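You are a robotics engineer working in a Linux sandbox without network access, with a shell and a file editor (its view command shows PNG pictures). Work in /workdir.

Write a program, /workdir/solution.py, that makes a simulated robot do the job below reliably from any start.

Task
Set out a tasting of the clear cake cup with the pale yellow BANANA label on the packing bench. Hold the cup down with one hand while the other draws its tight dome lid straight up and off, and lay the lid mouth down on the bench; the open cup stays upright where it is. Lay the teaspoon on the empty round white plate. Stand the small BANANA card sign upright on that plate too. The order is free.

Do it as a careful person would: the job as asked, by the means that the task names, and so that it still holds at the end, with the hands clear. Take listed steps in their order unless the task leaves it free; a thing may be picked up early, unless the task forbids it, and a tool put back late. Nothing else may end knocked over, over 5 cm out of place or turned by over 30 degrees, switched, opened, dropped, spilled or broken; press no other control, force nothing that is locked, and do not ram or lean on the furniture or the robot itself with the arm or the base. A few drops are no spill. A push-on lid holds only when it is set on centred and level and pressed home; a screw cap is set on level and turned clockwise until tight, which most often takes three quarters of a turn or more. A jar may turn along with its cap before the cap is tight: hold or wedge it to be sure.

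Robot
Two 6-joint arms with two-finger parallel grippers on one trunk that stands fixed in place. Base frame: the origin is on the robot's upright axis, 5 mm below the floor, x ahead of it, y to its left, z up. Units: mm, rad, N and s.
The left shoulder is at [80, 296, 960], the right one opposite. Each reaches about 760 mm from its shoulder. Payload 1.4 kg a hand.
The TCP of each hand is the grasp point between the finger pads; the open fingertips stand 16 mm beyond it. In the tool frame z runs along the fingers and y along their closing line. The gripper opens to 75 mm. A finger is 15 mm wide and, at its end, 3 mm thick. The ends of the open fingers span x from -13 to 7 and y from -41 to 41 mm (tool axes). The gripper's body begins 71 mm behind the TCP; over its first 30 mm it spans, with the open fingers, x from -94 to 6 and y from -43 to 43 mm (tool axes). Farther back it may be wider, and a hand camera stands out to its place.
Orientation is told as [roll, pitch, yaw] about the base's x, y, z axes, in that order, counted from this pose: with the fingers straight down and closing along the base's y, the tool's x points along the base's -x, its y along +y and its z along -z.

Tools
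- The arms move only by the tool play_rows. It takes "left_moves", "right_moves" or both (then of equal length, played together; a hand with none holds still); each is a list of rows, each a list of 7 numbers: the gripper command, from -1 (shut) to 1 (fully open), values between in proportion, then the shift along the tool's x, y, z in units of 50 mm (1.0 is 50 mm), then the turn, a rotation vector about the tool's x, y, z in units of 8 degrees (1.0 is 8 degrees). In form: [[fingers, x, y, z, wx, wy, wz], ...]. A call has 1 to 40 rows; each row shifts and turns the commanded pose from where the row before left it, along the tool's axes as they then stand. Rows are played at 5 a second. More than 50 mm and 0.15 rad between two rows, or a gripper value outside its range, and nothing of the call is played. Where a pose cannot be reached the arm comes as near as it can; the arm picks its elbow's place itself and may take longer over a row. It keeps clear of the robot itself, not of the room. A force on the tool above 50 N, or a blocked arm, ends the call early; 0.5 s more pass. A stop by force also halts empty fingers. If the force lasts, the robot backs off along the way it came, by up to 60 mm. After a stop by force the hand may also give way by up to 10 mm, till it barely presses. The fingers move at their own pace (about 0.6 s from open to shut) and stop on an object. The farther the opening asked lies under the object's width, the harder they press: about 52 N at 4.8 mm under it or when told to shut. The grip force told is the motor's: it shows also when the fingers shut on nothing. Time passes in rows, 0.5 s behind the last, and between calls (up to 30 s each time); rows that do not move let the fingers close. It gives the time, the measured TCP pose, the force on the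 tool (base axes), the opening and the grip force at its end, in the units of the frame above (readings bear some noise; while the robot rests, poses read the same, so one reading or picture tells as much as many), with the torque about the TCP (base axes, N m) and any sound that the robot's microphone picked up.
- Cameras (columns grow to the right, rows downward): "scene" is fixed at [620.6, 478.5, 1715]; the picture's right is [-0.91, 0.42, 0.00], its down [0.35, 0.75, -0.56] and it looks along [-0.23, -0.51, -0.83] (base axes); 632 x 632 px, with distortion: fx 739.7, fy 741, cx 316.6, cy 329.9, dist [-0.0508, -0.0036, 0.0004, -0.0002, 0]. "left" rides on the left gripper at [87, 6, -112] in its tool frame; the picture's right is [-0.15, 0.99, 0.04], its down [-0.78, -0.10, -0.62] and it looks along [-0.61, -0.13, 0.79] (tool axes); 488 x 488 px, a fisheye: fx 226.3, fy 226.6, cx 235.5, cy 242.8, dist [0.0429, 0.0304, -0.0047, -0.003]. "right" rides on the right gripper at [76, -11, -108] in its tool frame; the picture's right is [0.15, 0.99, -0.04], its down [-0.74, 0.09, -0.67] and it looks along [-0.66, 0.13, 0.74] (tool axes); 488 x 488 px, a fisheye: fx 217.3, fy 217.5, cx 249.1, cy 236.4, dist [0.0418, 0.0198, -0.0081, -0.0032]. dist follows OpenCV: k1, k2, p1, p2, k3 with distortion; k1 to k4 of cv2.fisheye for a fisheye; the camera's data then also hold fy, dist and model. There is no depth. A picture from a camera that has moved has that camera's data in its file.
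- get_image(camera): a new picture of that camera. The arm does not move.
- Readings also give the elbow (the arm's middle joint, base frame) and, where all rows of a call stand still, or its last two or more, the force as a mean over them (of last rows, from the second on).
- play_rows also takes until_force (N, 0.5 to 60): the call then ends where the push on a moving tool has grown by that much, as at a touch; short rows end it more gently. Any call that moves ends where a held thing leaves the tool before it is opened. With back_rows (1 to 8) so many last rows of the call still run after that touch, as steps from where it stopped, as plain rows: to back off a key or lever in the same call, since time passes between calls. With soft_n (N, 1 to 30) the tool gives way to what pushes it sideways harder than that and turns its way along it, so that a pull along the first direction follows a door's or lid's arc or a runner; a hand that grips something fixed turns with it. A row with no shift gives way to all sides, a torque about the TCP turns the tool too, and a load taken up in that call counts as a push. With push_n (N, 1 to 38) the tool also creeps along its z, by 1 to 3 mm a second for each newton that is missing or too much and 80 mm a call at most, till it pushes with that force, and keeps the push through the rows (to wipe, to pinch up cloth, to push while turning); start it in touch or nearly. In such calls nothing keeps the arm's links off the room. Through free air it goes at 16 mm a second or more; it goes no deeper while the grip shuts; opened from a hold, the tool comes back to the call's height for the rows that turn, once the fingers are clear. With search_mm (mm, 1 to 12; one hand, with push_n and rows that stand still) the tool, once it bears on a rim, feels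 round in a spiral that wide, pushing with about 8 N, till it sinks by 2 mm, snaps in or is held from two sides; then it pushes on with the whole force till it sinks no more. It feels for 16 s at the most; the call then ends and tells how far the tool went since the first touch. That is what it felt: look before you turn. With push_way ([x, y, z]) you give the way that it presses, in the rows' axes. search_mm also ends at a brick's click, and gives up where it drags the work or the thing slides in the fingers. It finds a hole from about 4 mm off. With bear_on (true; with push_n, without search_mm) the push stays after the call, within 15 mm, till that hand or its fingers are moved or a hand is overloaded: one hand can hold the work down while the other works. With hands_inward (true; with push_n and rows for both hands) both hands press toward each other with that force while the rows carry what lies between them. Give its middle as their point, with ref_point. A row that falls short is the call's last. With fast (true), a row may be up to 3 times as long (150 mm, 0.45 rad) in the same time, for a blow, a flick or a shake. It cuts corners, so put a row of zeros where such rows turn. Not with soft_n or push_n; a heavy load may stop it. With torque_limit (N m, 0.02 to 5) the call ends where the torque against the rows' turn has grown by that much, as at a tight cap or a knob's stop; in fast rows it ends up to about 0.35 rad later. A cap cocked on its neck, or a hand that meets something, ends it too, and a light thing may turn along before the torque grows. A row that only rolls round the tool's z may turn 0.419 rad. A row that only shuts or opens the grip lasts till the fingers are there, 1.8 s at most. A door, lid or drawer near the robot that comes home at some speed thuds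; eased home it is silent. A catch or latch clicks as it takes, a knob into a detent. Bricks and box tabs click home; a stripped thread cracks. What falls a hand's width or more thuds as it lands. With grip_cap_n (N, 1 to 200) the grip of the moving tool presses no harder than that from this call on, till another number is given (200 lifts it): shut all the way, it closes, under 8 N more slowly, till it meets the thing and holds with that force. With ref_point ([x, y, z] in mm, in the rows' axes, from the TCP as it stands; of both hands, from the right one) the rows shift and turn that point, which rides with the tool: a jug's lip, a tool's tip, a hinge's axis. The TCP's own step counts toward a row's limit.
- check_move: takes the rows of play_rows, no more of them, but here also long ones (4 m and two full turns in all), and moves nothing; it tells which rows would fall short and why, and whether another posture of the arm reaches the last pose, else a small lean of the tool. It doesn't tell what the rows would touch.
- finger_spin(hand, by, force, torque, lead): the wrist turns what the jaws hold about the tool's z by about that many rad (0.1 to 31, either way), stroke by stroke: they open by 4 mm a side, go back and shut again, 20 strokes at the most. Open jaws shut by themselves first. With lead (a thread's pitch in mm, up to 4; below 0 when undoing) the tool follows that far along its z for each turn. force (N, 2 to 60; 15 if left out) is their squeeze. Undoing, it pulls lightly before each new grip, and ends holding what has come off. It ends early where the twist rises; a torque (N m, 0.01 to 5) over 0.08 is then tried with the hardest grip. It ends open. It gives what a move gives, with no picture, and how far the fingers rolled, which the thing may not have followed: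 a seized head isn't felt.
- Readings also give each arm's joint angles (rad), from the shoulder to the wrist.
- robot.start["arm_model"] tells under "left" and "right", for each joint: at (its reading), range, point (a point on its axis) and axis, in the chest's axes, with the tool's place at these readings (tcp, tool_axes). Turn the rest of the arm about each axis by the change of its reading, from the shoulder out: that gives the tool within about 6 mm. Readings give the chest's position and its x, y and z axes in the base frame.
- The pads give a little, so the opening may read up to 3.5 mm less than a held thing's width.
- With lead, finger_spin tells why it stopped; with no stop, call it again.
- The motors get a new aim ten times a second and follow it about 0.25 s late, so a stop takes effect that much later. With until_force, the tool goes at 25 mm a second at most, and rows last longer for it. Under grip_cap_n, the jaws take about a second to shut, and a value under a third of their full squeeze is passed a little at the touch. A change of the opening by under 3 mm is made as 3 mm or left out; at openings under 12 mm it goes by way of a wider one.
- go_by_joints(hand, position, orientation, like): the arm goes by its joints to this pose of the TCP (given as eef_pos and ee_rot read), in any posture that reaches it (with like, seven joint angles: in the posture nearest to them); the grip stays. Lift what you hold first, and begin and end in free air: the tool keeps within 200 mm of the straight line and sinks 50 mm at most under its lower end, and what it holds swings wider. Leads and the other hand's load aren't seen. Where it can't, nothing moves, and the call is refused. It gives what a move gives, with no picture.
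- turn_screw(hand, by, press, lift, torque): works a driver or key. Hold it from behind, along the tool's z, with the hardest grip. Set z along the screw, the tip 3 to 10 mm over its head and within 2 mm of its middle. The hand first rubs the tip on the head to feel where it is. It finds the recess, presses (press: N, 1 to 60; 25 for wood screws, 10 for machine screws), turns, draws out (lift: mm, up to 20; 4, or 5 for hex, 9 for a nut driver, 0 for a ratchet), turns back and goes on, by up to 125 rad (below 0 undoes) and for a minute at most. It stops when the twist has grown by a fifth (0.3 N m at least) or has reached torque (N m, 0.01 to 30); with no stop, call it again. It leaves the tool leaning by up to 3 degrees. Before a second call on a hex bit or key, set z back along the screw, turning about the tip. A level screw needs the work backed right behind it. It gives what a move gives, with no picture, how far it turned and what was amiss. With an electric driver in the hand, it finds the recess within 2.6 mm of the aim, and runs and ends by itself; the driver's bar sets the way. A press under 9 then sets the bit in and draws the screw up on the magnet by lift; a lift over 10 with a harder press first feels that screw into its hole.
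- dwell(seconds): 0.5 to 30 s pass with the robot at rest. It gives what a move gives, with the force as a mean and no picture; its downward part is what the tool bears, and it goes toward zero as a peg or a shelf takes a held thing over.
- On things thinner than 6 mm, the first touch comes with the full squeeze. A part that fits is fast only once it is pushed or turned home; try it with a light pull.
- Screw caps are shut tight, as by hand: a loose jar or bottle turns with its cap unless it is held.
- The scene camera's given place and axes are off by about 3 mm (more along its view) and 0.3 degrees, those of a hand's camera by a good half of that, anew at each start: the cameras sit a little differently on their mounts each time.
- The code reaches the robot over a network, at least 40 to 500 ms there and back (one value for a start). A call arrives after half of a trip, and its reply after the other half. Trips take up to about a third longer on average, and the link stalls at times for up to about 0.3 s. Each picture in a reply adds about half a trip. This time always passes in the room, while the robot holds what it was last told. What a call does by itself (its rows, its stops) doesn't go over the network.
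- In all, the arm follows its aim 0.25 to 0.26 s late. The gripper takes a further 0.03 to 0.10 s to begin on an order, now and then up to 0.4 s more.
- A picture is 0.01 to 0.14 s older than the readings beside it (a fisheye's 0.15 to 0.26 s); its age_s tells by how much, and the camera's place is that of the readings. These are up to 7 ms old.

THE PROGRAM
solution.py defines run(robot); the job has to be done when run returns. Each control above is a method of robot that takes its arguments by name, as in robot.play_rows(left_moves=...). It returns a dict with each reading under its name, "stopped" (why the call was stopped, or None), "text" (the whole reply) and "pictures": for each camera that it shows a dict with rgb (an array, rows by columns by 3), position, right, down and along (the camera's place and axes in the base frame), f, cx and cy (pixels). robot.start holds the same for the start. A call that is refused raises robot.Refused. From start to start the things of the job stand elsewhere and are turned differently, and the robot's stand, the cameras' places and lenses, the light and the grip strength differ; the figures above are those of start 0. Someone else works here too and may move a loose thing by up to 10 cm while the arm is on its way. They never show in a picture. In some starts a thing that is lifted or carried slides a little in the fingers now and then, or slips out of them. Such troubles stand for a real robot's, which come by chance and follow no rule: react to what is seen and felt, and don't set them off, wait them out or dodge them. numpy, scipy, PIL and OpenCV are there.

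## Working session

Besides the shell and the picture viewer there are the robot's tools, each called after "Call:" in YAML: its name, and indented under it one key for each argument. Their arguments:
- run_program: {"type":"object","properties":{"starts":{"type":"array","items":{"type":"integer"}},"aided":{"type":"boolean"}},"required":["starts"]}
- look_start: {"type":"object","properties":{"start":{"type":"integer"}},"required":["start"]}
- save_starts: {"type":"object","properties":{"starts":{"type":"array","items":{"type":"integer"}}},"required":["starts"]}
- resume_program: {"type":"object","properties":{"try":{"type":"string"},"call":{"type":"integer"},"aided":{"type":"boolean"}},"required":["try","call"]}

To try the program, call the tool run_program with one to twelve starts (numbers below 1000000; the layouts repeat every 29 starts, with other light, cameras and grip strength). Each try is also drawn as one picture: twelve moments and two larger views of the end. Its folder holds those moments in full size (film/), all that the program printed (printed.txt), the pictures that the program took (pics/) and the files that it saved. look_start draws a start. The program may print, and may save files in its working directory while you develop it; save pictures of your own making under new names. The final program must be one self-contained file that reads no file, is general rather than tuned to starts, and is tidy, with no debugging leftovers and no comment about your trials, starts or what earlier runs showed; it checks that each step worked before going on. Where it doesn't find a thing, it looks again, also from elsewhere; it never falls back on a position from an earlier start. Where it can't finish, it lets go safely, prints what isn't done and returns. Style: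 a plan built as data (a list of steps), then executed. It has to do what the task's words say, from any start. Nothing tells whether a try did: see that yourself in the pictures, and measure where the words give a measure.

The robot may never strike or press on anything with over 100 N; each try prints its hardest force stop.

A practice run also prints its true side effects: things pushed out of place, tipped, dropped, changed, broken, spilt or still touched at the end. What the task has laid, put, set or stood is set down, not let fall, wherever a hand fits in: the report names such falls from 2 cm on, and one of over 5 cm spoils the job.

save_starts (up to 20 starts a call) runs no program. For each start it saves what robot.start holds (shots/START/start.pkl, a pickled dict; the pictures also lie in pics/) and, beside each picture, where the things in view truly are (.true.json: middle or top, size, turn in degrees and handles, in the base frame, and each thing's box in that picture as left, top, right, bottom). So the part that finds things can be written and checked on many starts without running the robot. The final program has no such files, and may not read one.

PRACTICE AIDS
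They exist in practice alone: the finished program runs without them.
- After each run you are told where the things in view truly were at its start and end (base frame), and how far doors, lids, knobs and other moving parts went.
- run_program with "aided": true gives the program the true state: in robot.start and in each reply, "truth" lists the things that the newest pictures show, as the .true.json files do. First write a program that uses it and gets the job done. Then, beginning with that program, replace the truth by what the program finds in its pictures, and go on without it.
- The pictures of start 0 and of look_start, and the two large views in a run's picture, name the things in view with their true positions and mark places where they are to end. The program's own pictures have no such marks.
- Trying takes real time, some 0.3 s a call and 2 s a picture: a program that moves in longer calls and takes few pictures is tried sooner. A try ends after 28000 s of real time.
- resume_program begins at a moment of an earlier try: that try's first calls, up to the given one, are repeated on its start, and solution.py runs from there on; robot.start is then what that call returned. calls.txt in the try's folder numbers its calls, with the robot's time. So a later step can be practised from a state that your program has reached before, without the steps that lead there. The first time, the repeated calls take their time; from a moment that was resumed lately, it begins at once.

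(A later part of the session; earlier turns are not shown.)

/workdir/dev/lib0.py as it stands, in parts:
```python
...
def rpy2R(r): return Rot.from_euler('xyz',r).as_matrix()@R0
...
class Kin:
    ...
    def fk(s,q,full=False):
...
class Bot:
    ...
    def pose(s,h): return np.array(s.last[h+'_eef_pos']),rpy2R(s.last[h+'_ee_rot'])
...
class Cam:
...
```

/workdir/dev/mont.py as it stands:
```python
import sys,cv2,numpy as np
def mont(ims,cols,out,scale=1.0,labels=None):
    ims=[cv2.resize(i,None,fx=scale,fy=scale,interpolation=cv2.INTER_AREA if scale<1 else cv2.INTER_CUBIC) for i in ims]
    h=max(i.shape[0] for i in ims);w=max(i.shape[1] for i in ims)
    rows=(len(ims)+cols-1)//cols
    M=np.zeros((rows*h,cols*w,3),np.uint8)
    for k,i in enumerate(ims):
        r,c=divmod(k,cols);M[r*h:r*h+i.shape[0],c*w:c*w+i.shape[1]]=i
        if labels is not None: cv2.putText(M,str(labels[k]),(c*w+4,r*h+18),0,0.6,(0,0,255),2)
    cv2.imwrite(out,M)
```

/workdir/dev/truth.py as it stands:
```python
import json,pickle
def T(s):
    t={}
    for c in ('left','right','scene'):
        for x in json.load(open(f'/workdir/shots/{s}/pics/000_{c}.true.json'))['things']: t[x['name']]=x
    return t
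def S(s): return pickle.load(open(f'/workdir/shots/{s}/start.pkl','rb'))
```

View /workdir/dev/z.png

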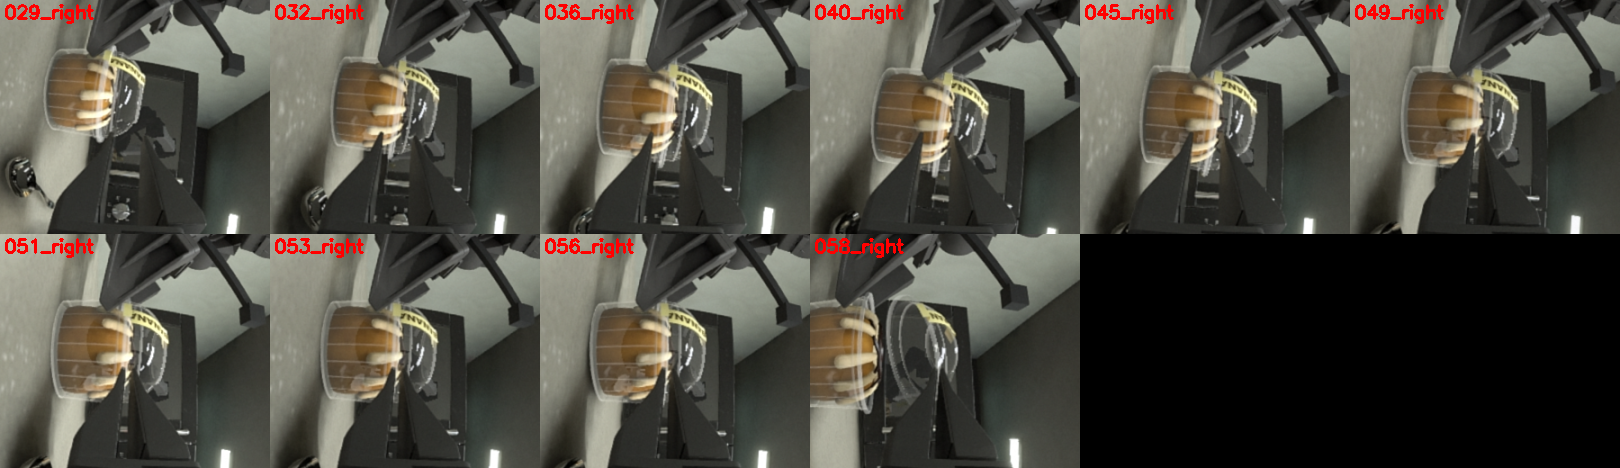

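```bash
cd /workdir/dev && cat > a7.py <<'E'
from lib0 import *
from truth import *
np.set_printoptions(precision=2)
d=S(0);K={h:Kin(d['arm_model'][h],np.array(d['chest position'])) for h in ('left','right')}
for h,q,l in pickle.load(open('../runs/009_start0/D.pkl','rb')):
    qm=np.array(l[h+'_joint angles']);J=K[h].fk(qm,True)[2].copy();J[:3]/=1000
    W=np.r_[l[h+'_wrist_force'],l[h+'_wrist_torque']]
    print(h,W,'tau',-J.T@W,'dq',(q-qm)*100)
print(qm, K[h].fk(qm)[0]-l[h+'_eef_pos'])
for s in (0,1,7,14):
  d=S(s)
  for h in ('left','right'):
    k=Kin(d['arm_model'][h],np.array(d['chest position'])); p,R,J,P=k.fk([0,0,0,np.pi/2,0,np.pi/2,0],True)
    c=Cam(d['pictures'][h]); Rt=rpy2R(d[h+'_ee_rot'])
    print(s,h,P[[0,1,3,4,5,6]].ravel().round(1),p,R.ravel() if s==0 else '',Rt.T@(c.p-d[h+'_eef_pos']))
    if s==0: print(J[3:].T.ravel())
A=np.array([np.r_[rpy2R(S(s)[h+'_ee_rot']).T@(Cam(S(s)['pictures'][h]).p-S(s)[h+'_eef_pos']),S(s)['pictures'][h]['f'],100*rpy2R(S(s)[h+'_ee_rot']).T@Cam(S(s)['pictures'][h]).R[:,2]] for s in range(40) for h in ('left','right')]);print(A.min(0),A.max(0))
E
python3 a7.py
```

```text
left [-1.2  -0.6   2.9  -0.05  0.11  0.02] tau [-0.29  1.01  0.    0.36 -0.23  0.48 -0.04] dq [ 0.4   1.42  0.    0.91  0.87  2.57 -0.7 ]
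right [-2.2  -2.5  -1.7   0.06  0.   -0.01] tau [-0.01 -0.95  0.   -1.2  -0.31  0.17  0.03] dq [-0.42 -0.59  0.   -1.61 -1.65  0.21 -0.21]
left [ 0.6   0.5   4.5  -0.09  0.19 -0.07] tau [ 0.17  1.58  0.    1.22  0.08  0.62 -0.12] dq [ 0.43  2.24  0.    1.38  1.24  4.29 -0.89]
right [-8.1  -6.4  -0.8   0.13 -0.13  0.04] tau [-1.27 -0.16  0.   -1.83  0.12  0.88  0.03] dq [-0.21 -1.67  0.   -2.6  -4.29  0.29  0.76]
left [ 0.6   1.2   5.6  -0.17  0.14  0.03] tau [ 0.58  2.04  0.    1.59  0.18  0.78 -0.2 ] dq [ 0.86  3.11  0.    1.62  1.58  6.2  -0.94]
right [-4.3  -4.3  -2.   -0.13  0.02  0.07] tau [-0.35 -1.22  0.   -1.9  -0.48  0.47  0.13] dq [-0.19 -2.15  0.   -3.37 -6.94  0.82  1.81]
left [-2.5   1.1   6.3  -0.06 -0.02  0.09] tau [ 0.46  2.45  0.    1.19 -0.13  0.79  0.  ] dq [ 0.9   3.62  0.    1.93  2.18  7.21 -0.24]
right [-2.7  -2.4  -0.4  -0.14  0.04  0.03] tau [-0.33 -0.15  0.   -0.72 -0.05  0.3   0.04] dq [-0.16 -2.15  0.   -0.52 -1.3   0.08  0.56]
[ 0.75  0.83  0.    1.68 -1.13  1.43  1.59] [ 0.51 -0.11 -0.19]
0 left [  60.1  300.1  919.    80.1  300.1  959.9   80.1  300.1 1224.   325.2  300.  1283.9  399.1  300.1 1323.4  434.5  300.  1283.8] [ 565.42  300.1  1239.86] [-0.  0.  1. -0.  1. -0. -1. -0. -0.] [  87.13    6.69 -111.51]
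[ 0.  0. -1.  0.  1.  0.  0.  0.  0.  0.  1.  0.  0.  1. -0.  0. -0.  1. -1.  0.  0.]
0 right [  60.1 -299.9  919.    80.1 -299.9  959.9   80.1 -299.9 1223.9  325.1 -299.9 1283.9  399.  -299.9 1323.4  434.4 -299.9 1284. ] [ 565.35 -299.92 1239.97] [ 0.  0.  1. -0.  1. -0. -1. -0.  0.] [  76.1   -11.54 -108.93]
[ 0.  0.  1.  0.  1.  0.  0.  0.  0.  0.  1. -0.  0.  1. -0. -0.  0. -1.  1. -0. -0.]
1 left [  60.2  299.9  919.2   80.2  299.9  960.1   80.2  299.9 1224.1  325.2  299.9 1284.1  399.2  299.9 1323.6  434.5  300.  1284.1] [ 565.53  299.94 1240.06]  [  81.82    2.48 -106.69]
1 right [  60.2 -300.1  919.2   80.2 -300.1  960.1   80.2 -300.1 1224.1  325.2 -300.1 1284.1  399.2 -300.1 1323.6  434.5 -300.1 1284.1] [ 565.44 -300.12 1240.09]  [  78.64  -13.56 -110.93]
7 left [  60.1  299.9  919.1   80.1  299.9  960.    80.1  299.9 1224.   325.1  299.9 1284.   399.1  299.9 1323.5  434.4  299.9 1284. ] [ 565.39  299.83 1239.99]  [  84.88    8.85 -109.33]
7 right [  60.1 -300.1  919.1   80.1 -300.1  960.    80.1 -300.  1224.   325.1 -300.1 1284.   399.1 -300.1 1323.4  434.4 -300.1 1284. ] [ 565.32 -300.03 1240.01]  [  80.1    -6.12 -107.23]
14 left [  59.9  300.   919.1   79.9  299.9  960.    79.9  300.  1224.   324.9  299.9 1284.   398.9  300.  1323.5  434.3  300.  1283.9] [ 565.21  299.97 1239.98]  [  84.63    5.79 -112.07]
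14 right [  59.9 -300.   919.1   79.9 -300.   960.    79.9 -300.  1224.   324.9 -300.  1284.   398.8 -300.  1323.5  434.2 -300.  1284. ] [ 565.1  -299.98 1240.01]  [  80.18   -9.06 -108.21]
[  74.81  -13.56 -112.7   194.5   -67.14  -13.05   73.87] [  88.03   13.76 -106.2   245.6   -53.89   13.09   83.87]
```

```bash
mkdir -p /workdir/src && cd /workdir/src && cat > 10_geometry.py <<'E'


# ---------------------------------------------------------------- geometry

UP = np.array([0.0, 0.0, 1.0])


def norm(v):
    return np.linalg.norm(v, axis=-1)


def unit(v):
    return np.asarray(v, float) / (norm(v)[..., None] + 1e-12)


def heading(degrees):
    a = np.radians(degrees)
    return np.stack([np.cos(a), np.sin(a), np.zeros_like(a)], -1)


def azimuth(v):
    return np.degrees(np.arctan2(v[..., 1], v[..., 0]))


def wrap(degrees):
    return (degrees + 180) % 360 - 180


def turn(axis, degrees):
    """Rotation matrices about the axis 'x', 'y' or 'z'."""
    a = np.radians(degrees)
    i, j, k = {'x': (0, 1, 2), 'y': (1, 2, 0), 'z': (2, 0, 1)}[axis]
    m = np.zeros(np.shape(a) + (3, 3))
    m[..., i, i] = 1
    m[..., j, j] = m[..., k, k] = np.cos(a)
    m[..., k, j] = np.sin(a)
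    m[..., j, k] = -np.sin(a)
    return m


def from_rotvec(v):
    return Rotation.from_rotvec(v).as_matrix()


def to_rotvec(m):
    return Rotation.from_matrix(m).as_rotvec()


def vector(x, y, z):
    return np.stack(np.broadcast_arrays(x, y, z), -1).astype(float)


def combinations(*values):
    return [g.ravel() for g in np.meshgrid(*values, indexing='ij')]


class Pose:
    """A rigid placement, or an array of them: position p and axes R (in columns)."""

    def __init__(self, p=(0, 0, 0), R=np.eye(3)):
        shape = np.broadcast_shapes(np.shape(p)[:-1], np.shape(R)[:-2])
        self.p = np.broadcast_to(p, shape + (3,)).astype(float)
        self.R = np.broadcast_to(R, shape + (3, 3)).astype(float)

    def __matmul__(self, other):
        return Pose(self.p + (self.R @ other.p[..., None])[..., 0], self.R @ other.R)

    def __getitem__(self, index):
        return Pose(self.p[index], self.R[index])

    def inverse(self):
        back = np.swapaxes(self.R, -1, -2)
        return Pose(-(back @ self.p[..., None])[..., 0], back)

    def place(self, points):
        """Points given in this pose's axes, told in the outer frame."""
        if np.ndim(points) == 1:
            return self.p + self.R @ np.asarray(points, float)
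        return self.p[..., None, :] + points @ np.swapaxes(self.R, -1, -2)

    def shifted(self, v):
        return Pose(self.p + v, self.R)

    def raised(self, mm):
        return self.shifted(UP * mm)

    def toward(self, other, share):
        swing = to_rotvec(self.R.T @ other.R)
        return Pose(self.p + share * (other.p - self.p), self.R @ from_rotvec(share * swing))

    def gap(self, other):
        """Distance (mm) and angle (degrees) to another pose."""
        return norm(other.p - self.p), np.degrees(norm(to_rotvec(self.R.T @ other.R)))

    @property
    def yaw(self):
        return azimuth(self.R[..., 0])

    @property
    def tilt(self):
        return np.degrees(np.arccos(np.clip(self.R[..., 2, 2], -1, 1)))


def upright(p, yaw=0.0):
    return Pose(p, turn('z', yaw))


# ---------------------------------------------------------------- the arms' kinematics

SHOULDER = {'left': np.array([60.0, 300.0, 960.0]), 'right': np.array([60.0, -300.0, 960.0])}
SHOULDER_OUT, UPPER_ARM, FOREARM, WRIST_LINK = 20.0, 264.0, 252.2, 73.9
FOREARM_KINK = 13.76
WRIST_TO_TCP = np.array([44.0, 0.0, 166.3])
LEVEL_AHEAD = np.array([[0.0, 0.0, 1.0], [0.0, 1.0, 0.0], [-1.0, 0.0, 0.0]])
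# Joints, in degrees and alike for both arms: swing, shoulder, elbow bend, wrist pitch, yaw, roll.
JOINT_MIN = np.array([-120.0, -60.0, 8.0, -87.0, -86.0, -117.0])
JOINT_MAX = np.array([120.0, 117.0, 155.0, 87.0, 86.0, 117.0])
JOINT_STIFFNESS = np.array([80.0, 80.0, 80.0, 12.0, 12.0, 12.0]) * 1e3  # N mm / rad


def pointing(toward, down, roll=0.0):
    """Tool axes with the fingers toward an azimuth and below level; roll 0 has the camera underneath."""
    return turn('z', toward) @ turn('y', down) @ turn('x', roll) @ LEVEL_AHEAD


def tool_pose(side, joints):
    swing, shoulder, bend, pitch, yaw, roll = np.moveaxis(np.asarray(joints, float), -1, 0)
    slopes = shoulder - 90, shoulder - 90 + bend, shoulder - 90 + bend + FOREARM_KINK + pitch
    links = list(zip((UPPER_ARM, FOREARM, WRIST_LINK), np.radians(slopes)))
    out = SHOULDER_OUT + sum(length * np.cos(a) for length, a in links)
    drop = sum(length * np.sin(a) for length, a in links)
    axes = turn('y', slopes[2]) @ turn('z', yaw) @ turn('x', roll) @ LEVEL_AHEAD
    return upright(SHOULDER[side], swing) @ Pose(vector(out, 0, -drop), axes) @ Pose(WRIST_TO_TCP)


def joints_for(side, pose):
    """Joint angles for tool poses; beyond the arm's length the elbow's bend comes out negative."""
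    wrist = pose.p - pose.R @ WRIST_TO_TCP - SHOULDER[side]
    swing = azimuth(wrist)
    m = turn('z', -swing) @ pose.R @ LEVEL_AHEAD.T
    slope = np.arctan2(-m[..., 2, 0], m[..., 0, 0])
    yaw = np.arcsin(np.clip(m[..., 1, 0], -1, 1))
    roll = np.arctan2(-m[..., 1, 2], m[..., 1, 1])
    out = norm(wrist[..., :2]) - SHOULDER_OUT - WRIST_LINK * np.cos(slope)
    rise = wrist[..., 2] + WRIST_LINK * np.sin(slope)
    span = np.hypot(out, rise)
    bend = np.arccos(np.clip((span ** 2 - UPPER_ARM ** 2 - FOREARM ** 2) / (2 * UPPER_ARM * FOREARM), -1, 1))
    upper = -np.arctan2(rise, out) - np.arctan2(FOREARM * np.sin(bend), UPPER_ARM + FOREARM * np.cos(bend))
    upper, bend, slope, yaw, roll = np.degrees([upper, bend, slope, yaw, roll])
    beyond = np.maximum(span - UPPER_ARM - FOREARM, 0)
    return np.stack([swing, upper + 90, bend - beyond, slope - upper - bend - FOREARM_KINK, yaw, roll], -1)


def slack(side, pose):
    """Degrees to spare at the tightest joint; negative where the pose is out of reach."""
    joints = joints_for(side, pose)
    return np.minimum(joints - JOINT_MIN, JOINT_MAX - joints).min(-1)


def deflection(side, joints, force, moment):
    """How far (degrees) the soft joints must be commanded past their place to exert this at the TCP."""
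    here = tool_pose(side, joints)
    nudged = tool_pose(side, joints + np.degrees(1e-4) * np.eye(6))
    torque = ((nudged.p - here.p) @ force + to_rotvec(nudged.R @ here.R.T) @ moment) / 1e-4
    return np.degrees(torque / JOINT_STIFFNESS)


def hand_points(opening):
    """Points on the fingers, the gripper's body, the wrist and the camera, in tool axes."""
    points = []
    for z, back, thickness in ((16, -13, 3), (-2, -25, 11), (-20, -42, 19), (-38, -85, 27), (-55, -88, 28)):
        for x in np.linspace(back, 7, 2 + (7 - back) // 25):
            points += [(x, s * (opening / 2 + t), z) for s in (-1, 1) for t in (0, thickness)]
    points += [(x, y, z) for x in (-94, -44, 6) for y in (-43, 0, 43) for z in (-71, -101)]
    points += [(-44 + 33 * np.cos(a), 33 * np.sin(a), z) for a in np.arange(8) * np.pi / 4 for z in (-135, -175)]
    points += [(84 + x, y, -112 + z) for x in (-14, 14) for y in (-20, 20) for z in (-14, 10)]
    return np.array(points, float)
E
cat > 00_head.py <<'E'
"""Set out a tasting: spoon onto the plate, lid off the banana cake cup, sign onto the plate."""
from collections import namedtuple

import cv2
import numpy as np
from scipy.spatial.transform import Rotation
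E
cat > ../dev/sol.py <<'E'
import glob,sys,pickle,time,json
sys.path.insert(0,'/workdir/dev')
for _f in sorted(glob.glob('/workdir/src/[0-9]*.py')): exec(compile(open(_f).read(),_f,'exec'))
from truth import T as TR,S as ST
from mont import mont
np.set_printoptions(precision=1, suppress=True, linewidth=200)
NC,NL,NS,NP,NG='banana cake cup','banana dome lid','teaspoon','side plate','banana sign'
def tpose(t,n):
    x=t[n]; return upright(np.r_[x['centre'][:2],x['foot_top_z'][0]+(.5 if n==NC else 0)],x['yaw']-(90 if n in(NC,NL) else 0))
E
cd ../dev && cat > a8.py <<'E'
from sol import *
d=ST(7)
for h in ('left','right'):
    P=Pose(d[h+'_eef_pos'],Rotation.from_euler('xyz',d[h+'_ee_rot']).as_matrix()@np.diag([-1,1,-1])); q=joints_for(h,P); print(q,np.degrees(d[h+'_joint angles']),tool_pose(h,q).gap(P))
az,dn,ta=combinations(np.arange(18,360,36),[40,45,50,55],np.arange(-25,26,5))
G=Pose(R=turn('z',az))@Pose((-30,0,33),turn('x',ta)@pointing(0,dn,180))@Pose((-7,0,-16))
low=G.place(hand_points(75))[...,2].min(1)
for s in range(29):
    c=tpose(TR(s),NC); sl=slack('left',c@G); ar=azimuth(c.p-SHOULDER['right']); o=[]
    for a in np.unique(az):
        k=np.where((az==a)&(sl>2)&(low>2))[0]
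        if len(k):
            i=k[np.argmin(np.abs(ta[k])+.1*np.abs(dn[k]-45))]; th=wrap(ar-(c.yaw+a))
            if th>0:o.append(f'th{th:.0f}:tau{ta[i]},dn{dn[i]}')
    print(s,int(norm((c.p-SHOULDER['right'])[:2])),' '.join(o))
E
python3 a8.py
```

```text
[ 0.2  4.8 73.6 87.7  0.3  0.2] [-0.3  4.7  0.  87.4 87.7 90.3 -0.3] (np.float64(1.1368683772161603e-13), np.float64(1.7841063062023767e-14))
[-36.1   1.4  77.1  87.7  -0.6 -35.7] [-36.2   1.4   0.   90.8  87.7  90.5 -35.8] (np.float64(1.4210854715202004e-13), np.float64(1.762470424249905e-14))
0 693 th146:tau10,dn50 th110:tau0,dn45 th2:tau0,dn45
1 769 th126:tau0,dn45
2 725 th134:tau5,dn50
3 784 th129:tau5,dn50
4 725 th130:tau0,dn45
5 712 th143:tau15,dn55 th107:tau0,dn45
6 758 th114:tau0,dn45
7 634 th160:tau20,dn55 th124:tau0,dn45 th16:tau20,dn55
8 692 th120:tau0,dn45
9 839 th102:tau0,dn45
10 649 th125:tau0,dn45
11 700 th133:tau5,dn50
12 727 th127:tau0,dn45
13 759 th124:tau0,dn45
14 861 th121:tau20,dn55
15 755 th116:tau0,dn45
16 838 th98:tau15,dn55
17 681 th142:tau0,dn55 th106:tau-20,dn55
18 765 th116:tau0,dn45
19 747 th132:tau20,dn55
20 797 th118:tau0,dn45
21 649 th128:tau0,dn45
22 637 th157:tau20,dn55 th121:tau0,dn45 th13:tau-10,dn50
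23 739 th143:tau10,dn50 th107:tau0,dn45
24 752 th113:tau0,dn45
25 805 
26 737 th123:tau0,dn45
27 640 th138:tau0,dn45
28 666 th116:tau0,dn45
```

```bash
cd /workdir && ls && ls src dev runs && cat src/00_head.py src/10_geometry.py
```

```text
dev
pics
runs
shots
solution.py
src
start0
dev:
a1.py
a2.py
a3.py
a4.py
a5.py
a6.py
a7.py
a8.py
e1.py
e2.py
e3.py
e4.py
e5.py
e6.py
e7.py
lib0.py
list.txt
m0.png
m12.png
m24.png
mont.py
show.py
sol.py
truth.py
vis0.py
z.png

runs:
003_start0
004_start0
005_start0
006_start0
007_start0
008_start0
009_start0

src:
00_head.py
10_geometry.py
"""Set out a tasting: spoon onto the plate, lid off the banana cake cup, sign onto the plate."""
from collections import namedtuple

import cv2
import numpy as np
from scipy.spatial.transform import Rotation


# ---------------------------------------------------------------- geometry

UP = np.array([0.0, 0.0, 1.0])


def norm(v):
    return np.linalg.norm(v, axis=-1)


def unit(v):
    return np.asarray(v, float) / (norm(v)[..., None] + 1e-12)


def heading(degrees):
    a = np.radians(degrees)
    return np.stack([np.cos(a), np.sin(a), np.zeros_like(a)], -1)


def azimuth(v):
    return np.degrees(np.arctan2(v[..., 1], v[..., 0]))


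def wrap(degrees):
    return (degrees + 180) % 360 - 180


def turn(axis, degrees):
    """Rotation matrices about the axis 'x', 'y' or 'z'."""
    a = np.radians(degrees)
    i, j, k = {'x': (0, 1, 2), 'y': (1, 2, 0), 'z': (2, 0, 1)}[axis]
    m = np.zeros(np.shape(a) + (3, 3))
    m[..., i, i] = 1
    m[..., j, j] = m[..., k, k] = np.cos(a)
    m[..., k, j] = np.sin(a)
    m[..., j, k] = -np.sin(a)
    return m


def from_rotvec(v):
    return Rotation.from_rotvec(v).as_matrix()


def to_rotvec(m):
    return Rotation.from_matrix(m).as_rotvec()


def vector(x, y, z):
    return np.stack(np.broadcast_arrays(x, y, z), -1).astype(float)


def combinations(*values):
    return [g.ravel() for g in np.meshgrid(*values, indexing='ij')]


class Pose:
    """A rigid placement, or an array of them: position p and axes R (in columns)."""

    def __init__(self, p=(0, 0, 0), R=np.eye(3)):
        shape = np.broadcast_shapes(np.shape(p)[:-1], np.shape(R)[:-2])
        self.p = np.broadcast_to(p, shape + (3,)).astype(float)
        self.R = np.broadcast_to(R, shape + (3, 3)).astype(float)

    def __matmul__(self, other):
        return Pose(self.p + (self.R @ other.p[..., None])[..., 0], self.R @ other.R)

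    def __getitem__(self, index):
        return Pose(self.p[index], self.R[index])

    def inverse(self):
        back = np.swapaxes(self.R, -1, -2)
        return Pose(-(back @ self.p[..., None])[..., 0], back)

    def place(self, points):
        """Points given in this pose's axes, told in the outer frame."""
        if np.ndim(points) == 1:
            return self.p + self.R @ np.asarray(points, float)
        return self.p[..., None, :] + points @ np.swapaxes(self.R, -1, -2)

    def shifted(self, v):
        return Pose(self.p + v, self.R)

    def raised(self, mm):
        return self.shifted(UP * mm)

    def toward(self, other, share):
        swing = to_rotvec(self.R.T @ other.R)
        return Pose(self.p + share * (other.p - self.p), self.R @ from_rotvec(share * swing))

    def gap(self, other):
        """Distance (mm) and angle (degrees) to another pose."""
        return norm(other.p - self.p), np.degrees(norm(to_rotvec(self.R.T @ other.R)))

    @property
    def yaw(self):
        return azimuth(self.R[..., 0])

    @property
    def tilt(self):
        return np.degrees(np.arccos(np.clip(self.R[..., 2, 2], -1, 1)))


def upright(p, yaw=0.0):
    return Pose(p, turn('z', yaw))


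# ---------------------------------------------------------------- the arms' kinematics

SHOULDER = {'left': np.array([60.0, 300.0, 960.0]), 'right': np.array([60.0, -300.0, 960.0])}
SHOULDER_OUT, UPPER_ARM, FOREARM, WRIST_LINK = 20.0, 264.0, 252.2, 73.9
FOREARM_KINK = 13.76
WRIST_TO_TCP = np.array([44.0, 0.0, 166.3])
LEVEL_AHEAD = np.array([[0.0, 0.0, 1.0], [0.0, 1.0, 0.0], [-1.0, 0.0, 0.0]])
# Joints, in degrees and alike for both arms: swing, shoulder, elbow bend, wrist pitch, yaw, roll.
JOINT_MIN = np.array([-120.0, -60.0, 8.0, -87.0, -86.0, -117.0])
JOINT_MAX = np.array([120.0, 117.0, 155.0, 87.0, 86.0, 117.0])
JOINT_STIFFNESS = np.array([80.0, 80.0, 80.0, 12.0, 12.0, 12.0]) * 1e3  # N mm / rad


def pointing(toward, down, roll=0.0):
    """Tool axes with the fingers toward an azimuth and below level; roll 0 has the camera underneath."""
    return turn('z', toward) @ turn('y', down) @ turn('x', roll) @ LEVEL_AHEAD


def tool_pose(side, joints):
    swing, shoulder, bend, pitch, yaw, roll = np.moveaxis(np.asarray(joints, float), -1, 0)
    slopes = shoulder - 90, shoulder - 90 + bend, shoulder - 90 + bend + FOREARM_KINK + pitch
    links = list(zip((UPPER_ARM, FOREARM, WRIST_LINK), np.radians(slopes)))
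    out = SHOULDER_OUT + sum(length * np.cos(a) for length, a in links)
    drop = sum(length * np.sin(a) for length, a in links)
    axes = turn('y', slopes[2]) @ turn('z', yaw) @ turn('x', roll) @ LEVEL_AHEAD
    return upright(SHOULDER[side], swing) @ Pose(vector(out, 0, -drop), axes) @ Pose(WRIST_TO_TCP)


def joints_for(side, pose):
    """Joint angles for tool poses; beyond the arm's length the elbow's bend comes out negative."""
    wrist = pose.p - pose.R @ WRIST_TO_TCP - SHOULDER[side]
    swing = azimuth(wrist)
    m = turn('z', -swing) @ pose.R @ LEVEL_AHEAD.T
    slope = np.arctan2(-m[..., 2, 0], m[..., 0, 0])
    yaw = np.arcsin(np.clip(m[..., 1, 0], -1, 1))
    roll = np.arctan2(-m[..., 1, 2], m[..., 1, 1])
    out = norm(wrist[..., :2]) - SHOULDER_OUT - WRIST_LINK * np.cos(slope)
    rise = wrist[..., 2] + WRIST_LINK * np.sin(slope)
    span = np.hypot(out, rise)
    bend = np.arccos(np.clip((span ** 2 - UPPER_ARM ** 2 - FOREARM ** 2) / (2 * UPPER_ARM * FOREARM), -1, 1))
    upper = -np.arctan2(rise, out) - np.arctan2(FOREARM * np.sin(bend), UPPER_ARM + FOREARM * np.cos(bend))
    upper, bend, slope, yaw, roll = np.degrees([upper, bend, slope, yaw, roll])
    beyond = np.maximum(span - UPPER_ARM - FOREARM, 0)
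    return np.stack([swing, upper + 90, bend - beyond, slope - upper - bend - FOREARM_KINK, yaw, roll], -1)


def slack(side, pose):
    """Degrees to spare at the tightest joint; negative where the pose is out of reach."""
    joints = joints_for(side, pose)
    return np.minimum(joints - JOINT_MIN, JOINT_MAX - joints).min(-1)


def deflection(side, joints, force, moment):
    """How far (degrees) the soft joints must be commanded past their place to exert this at the TCP."""
    here = tool_pose(side, joints)
    nudged = tool_pose(side, joints + np.degrees(1e-4) * np.eye(6))
    torque = ((nudged.p - here.p) @ force + to_rotvec(nudged.R @ here.R.T) @ moment) / 1e-4
    return np.degrees(torque / JOINT_STIFFNESS)


def hand_points(opening):
    """Points on the fingers, the gripper's body, the wrist and the camera, in tool axes."""
    points = []
    for z, back, thickness in ((16, -13, 3), (-2, -25, 11), (-20, -42, 19), (-38, -85, 27), (-55, -88, 28)):
        for x in np.linspace(back, 7, 2 + (7 - back) // 25):
            points += [(x, s * (opening / 2 + t), z) for s in (-1, 1) for t in (0, thickness)]
    points += [(x, y, z) for x in (-94, -44, 6) for y in (-43, 0, 43) for z in (-71, -101)]
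    points += [(-44 + 33 * np.cos(a), 33 * np.sin(a), z) for a in np.arange(8) * np.pi / 4 for z in (-135, -175)]
    points += [(84 + x, y, -112 + z) for x in (-14, 14) for y in (-20, 20) for z in (-14, 10)]
    return np.array(points, float)
```

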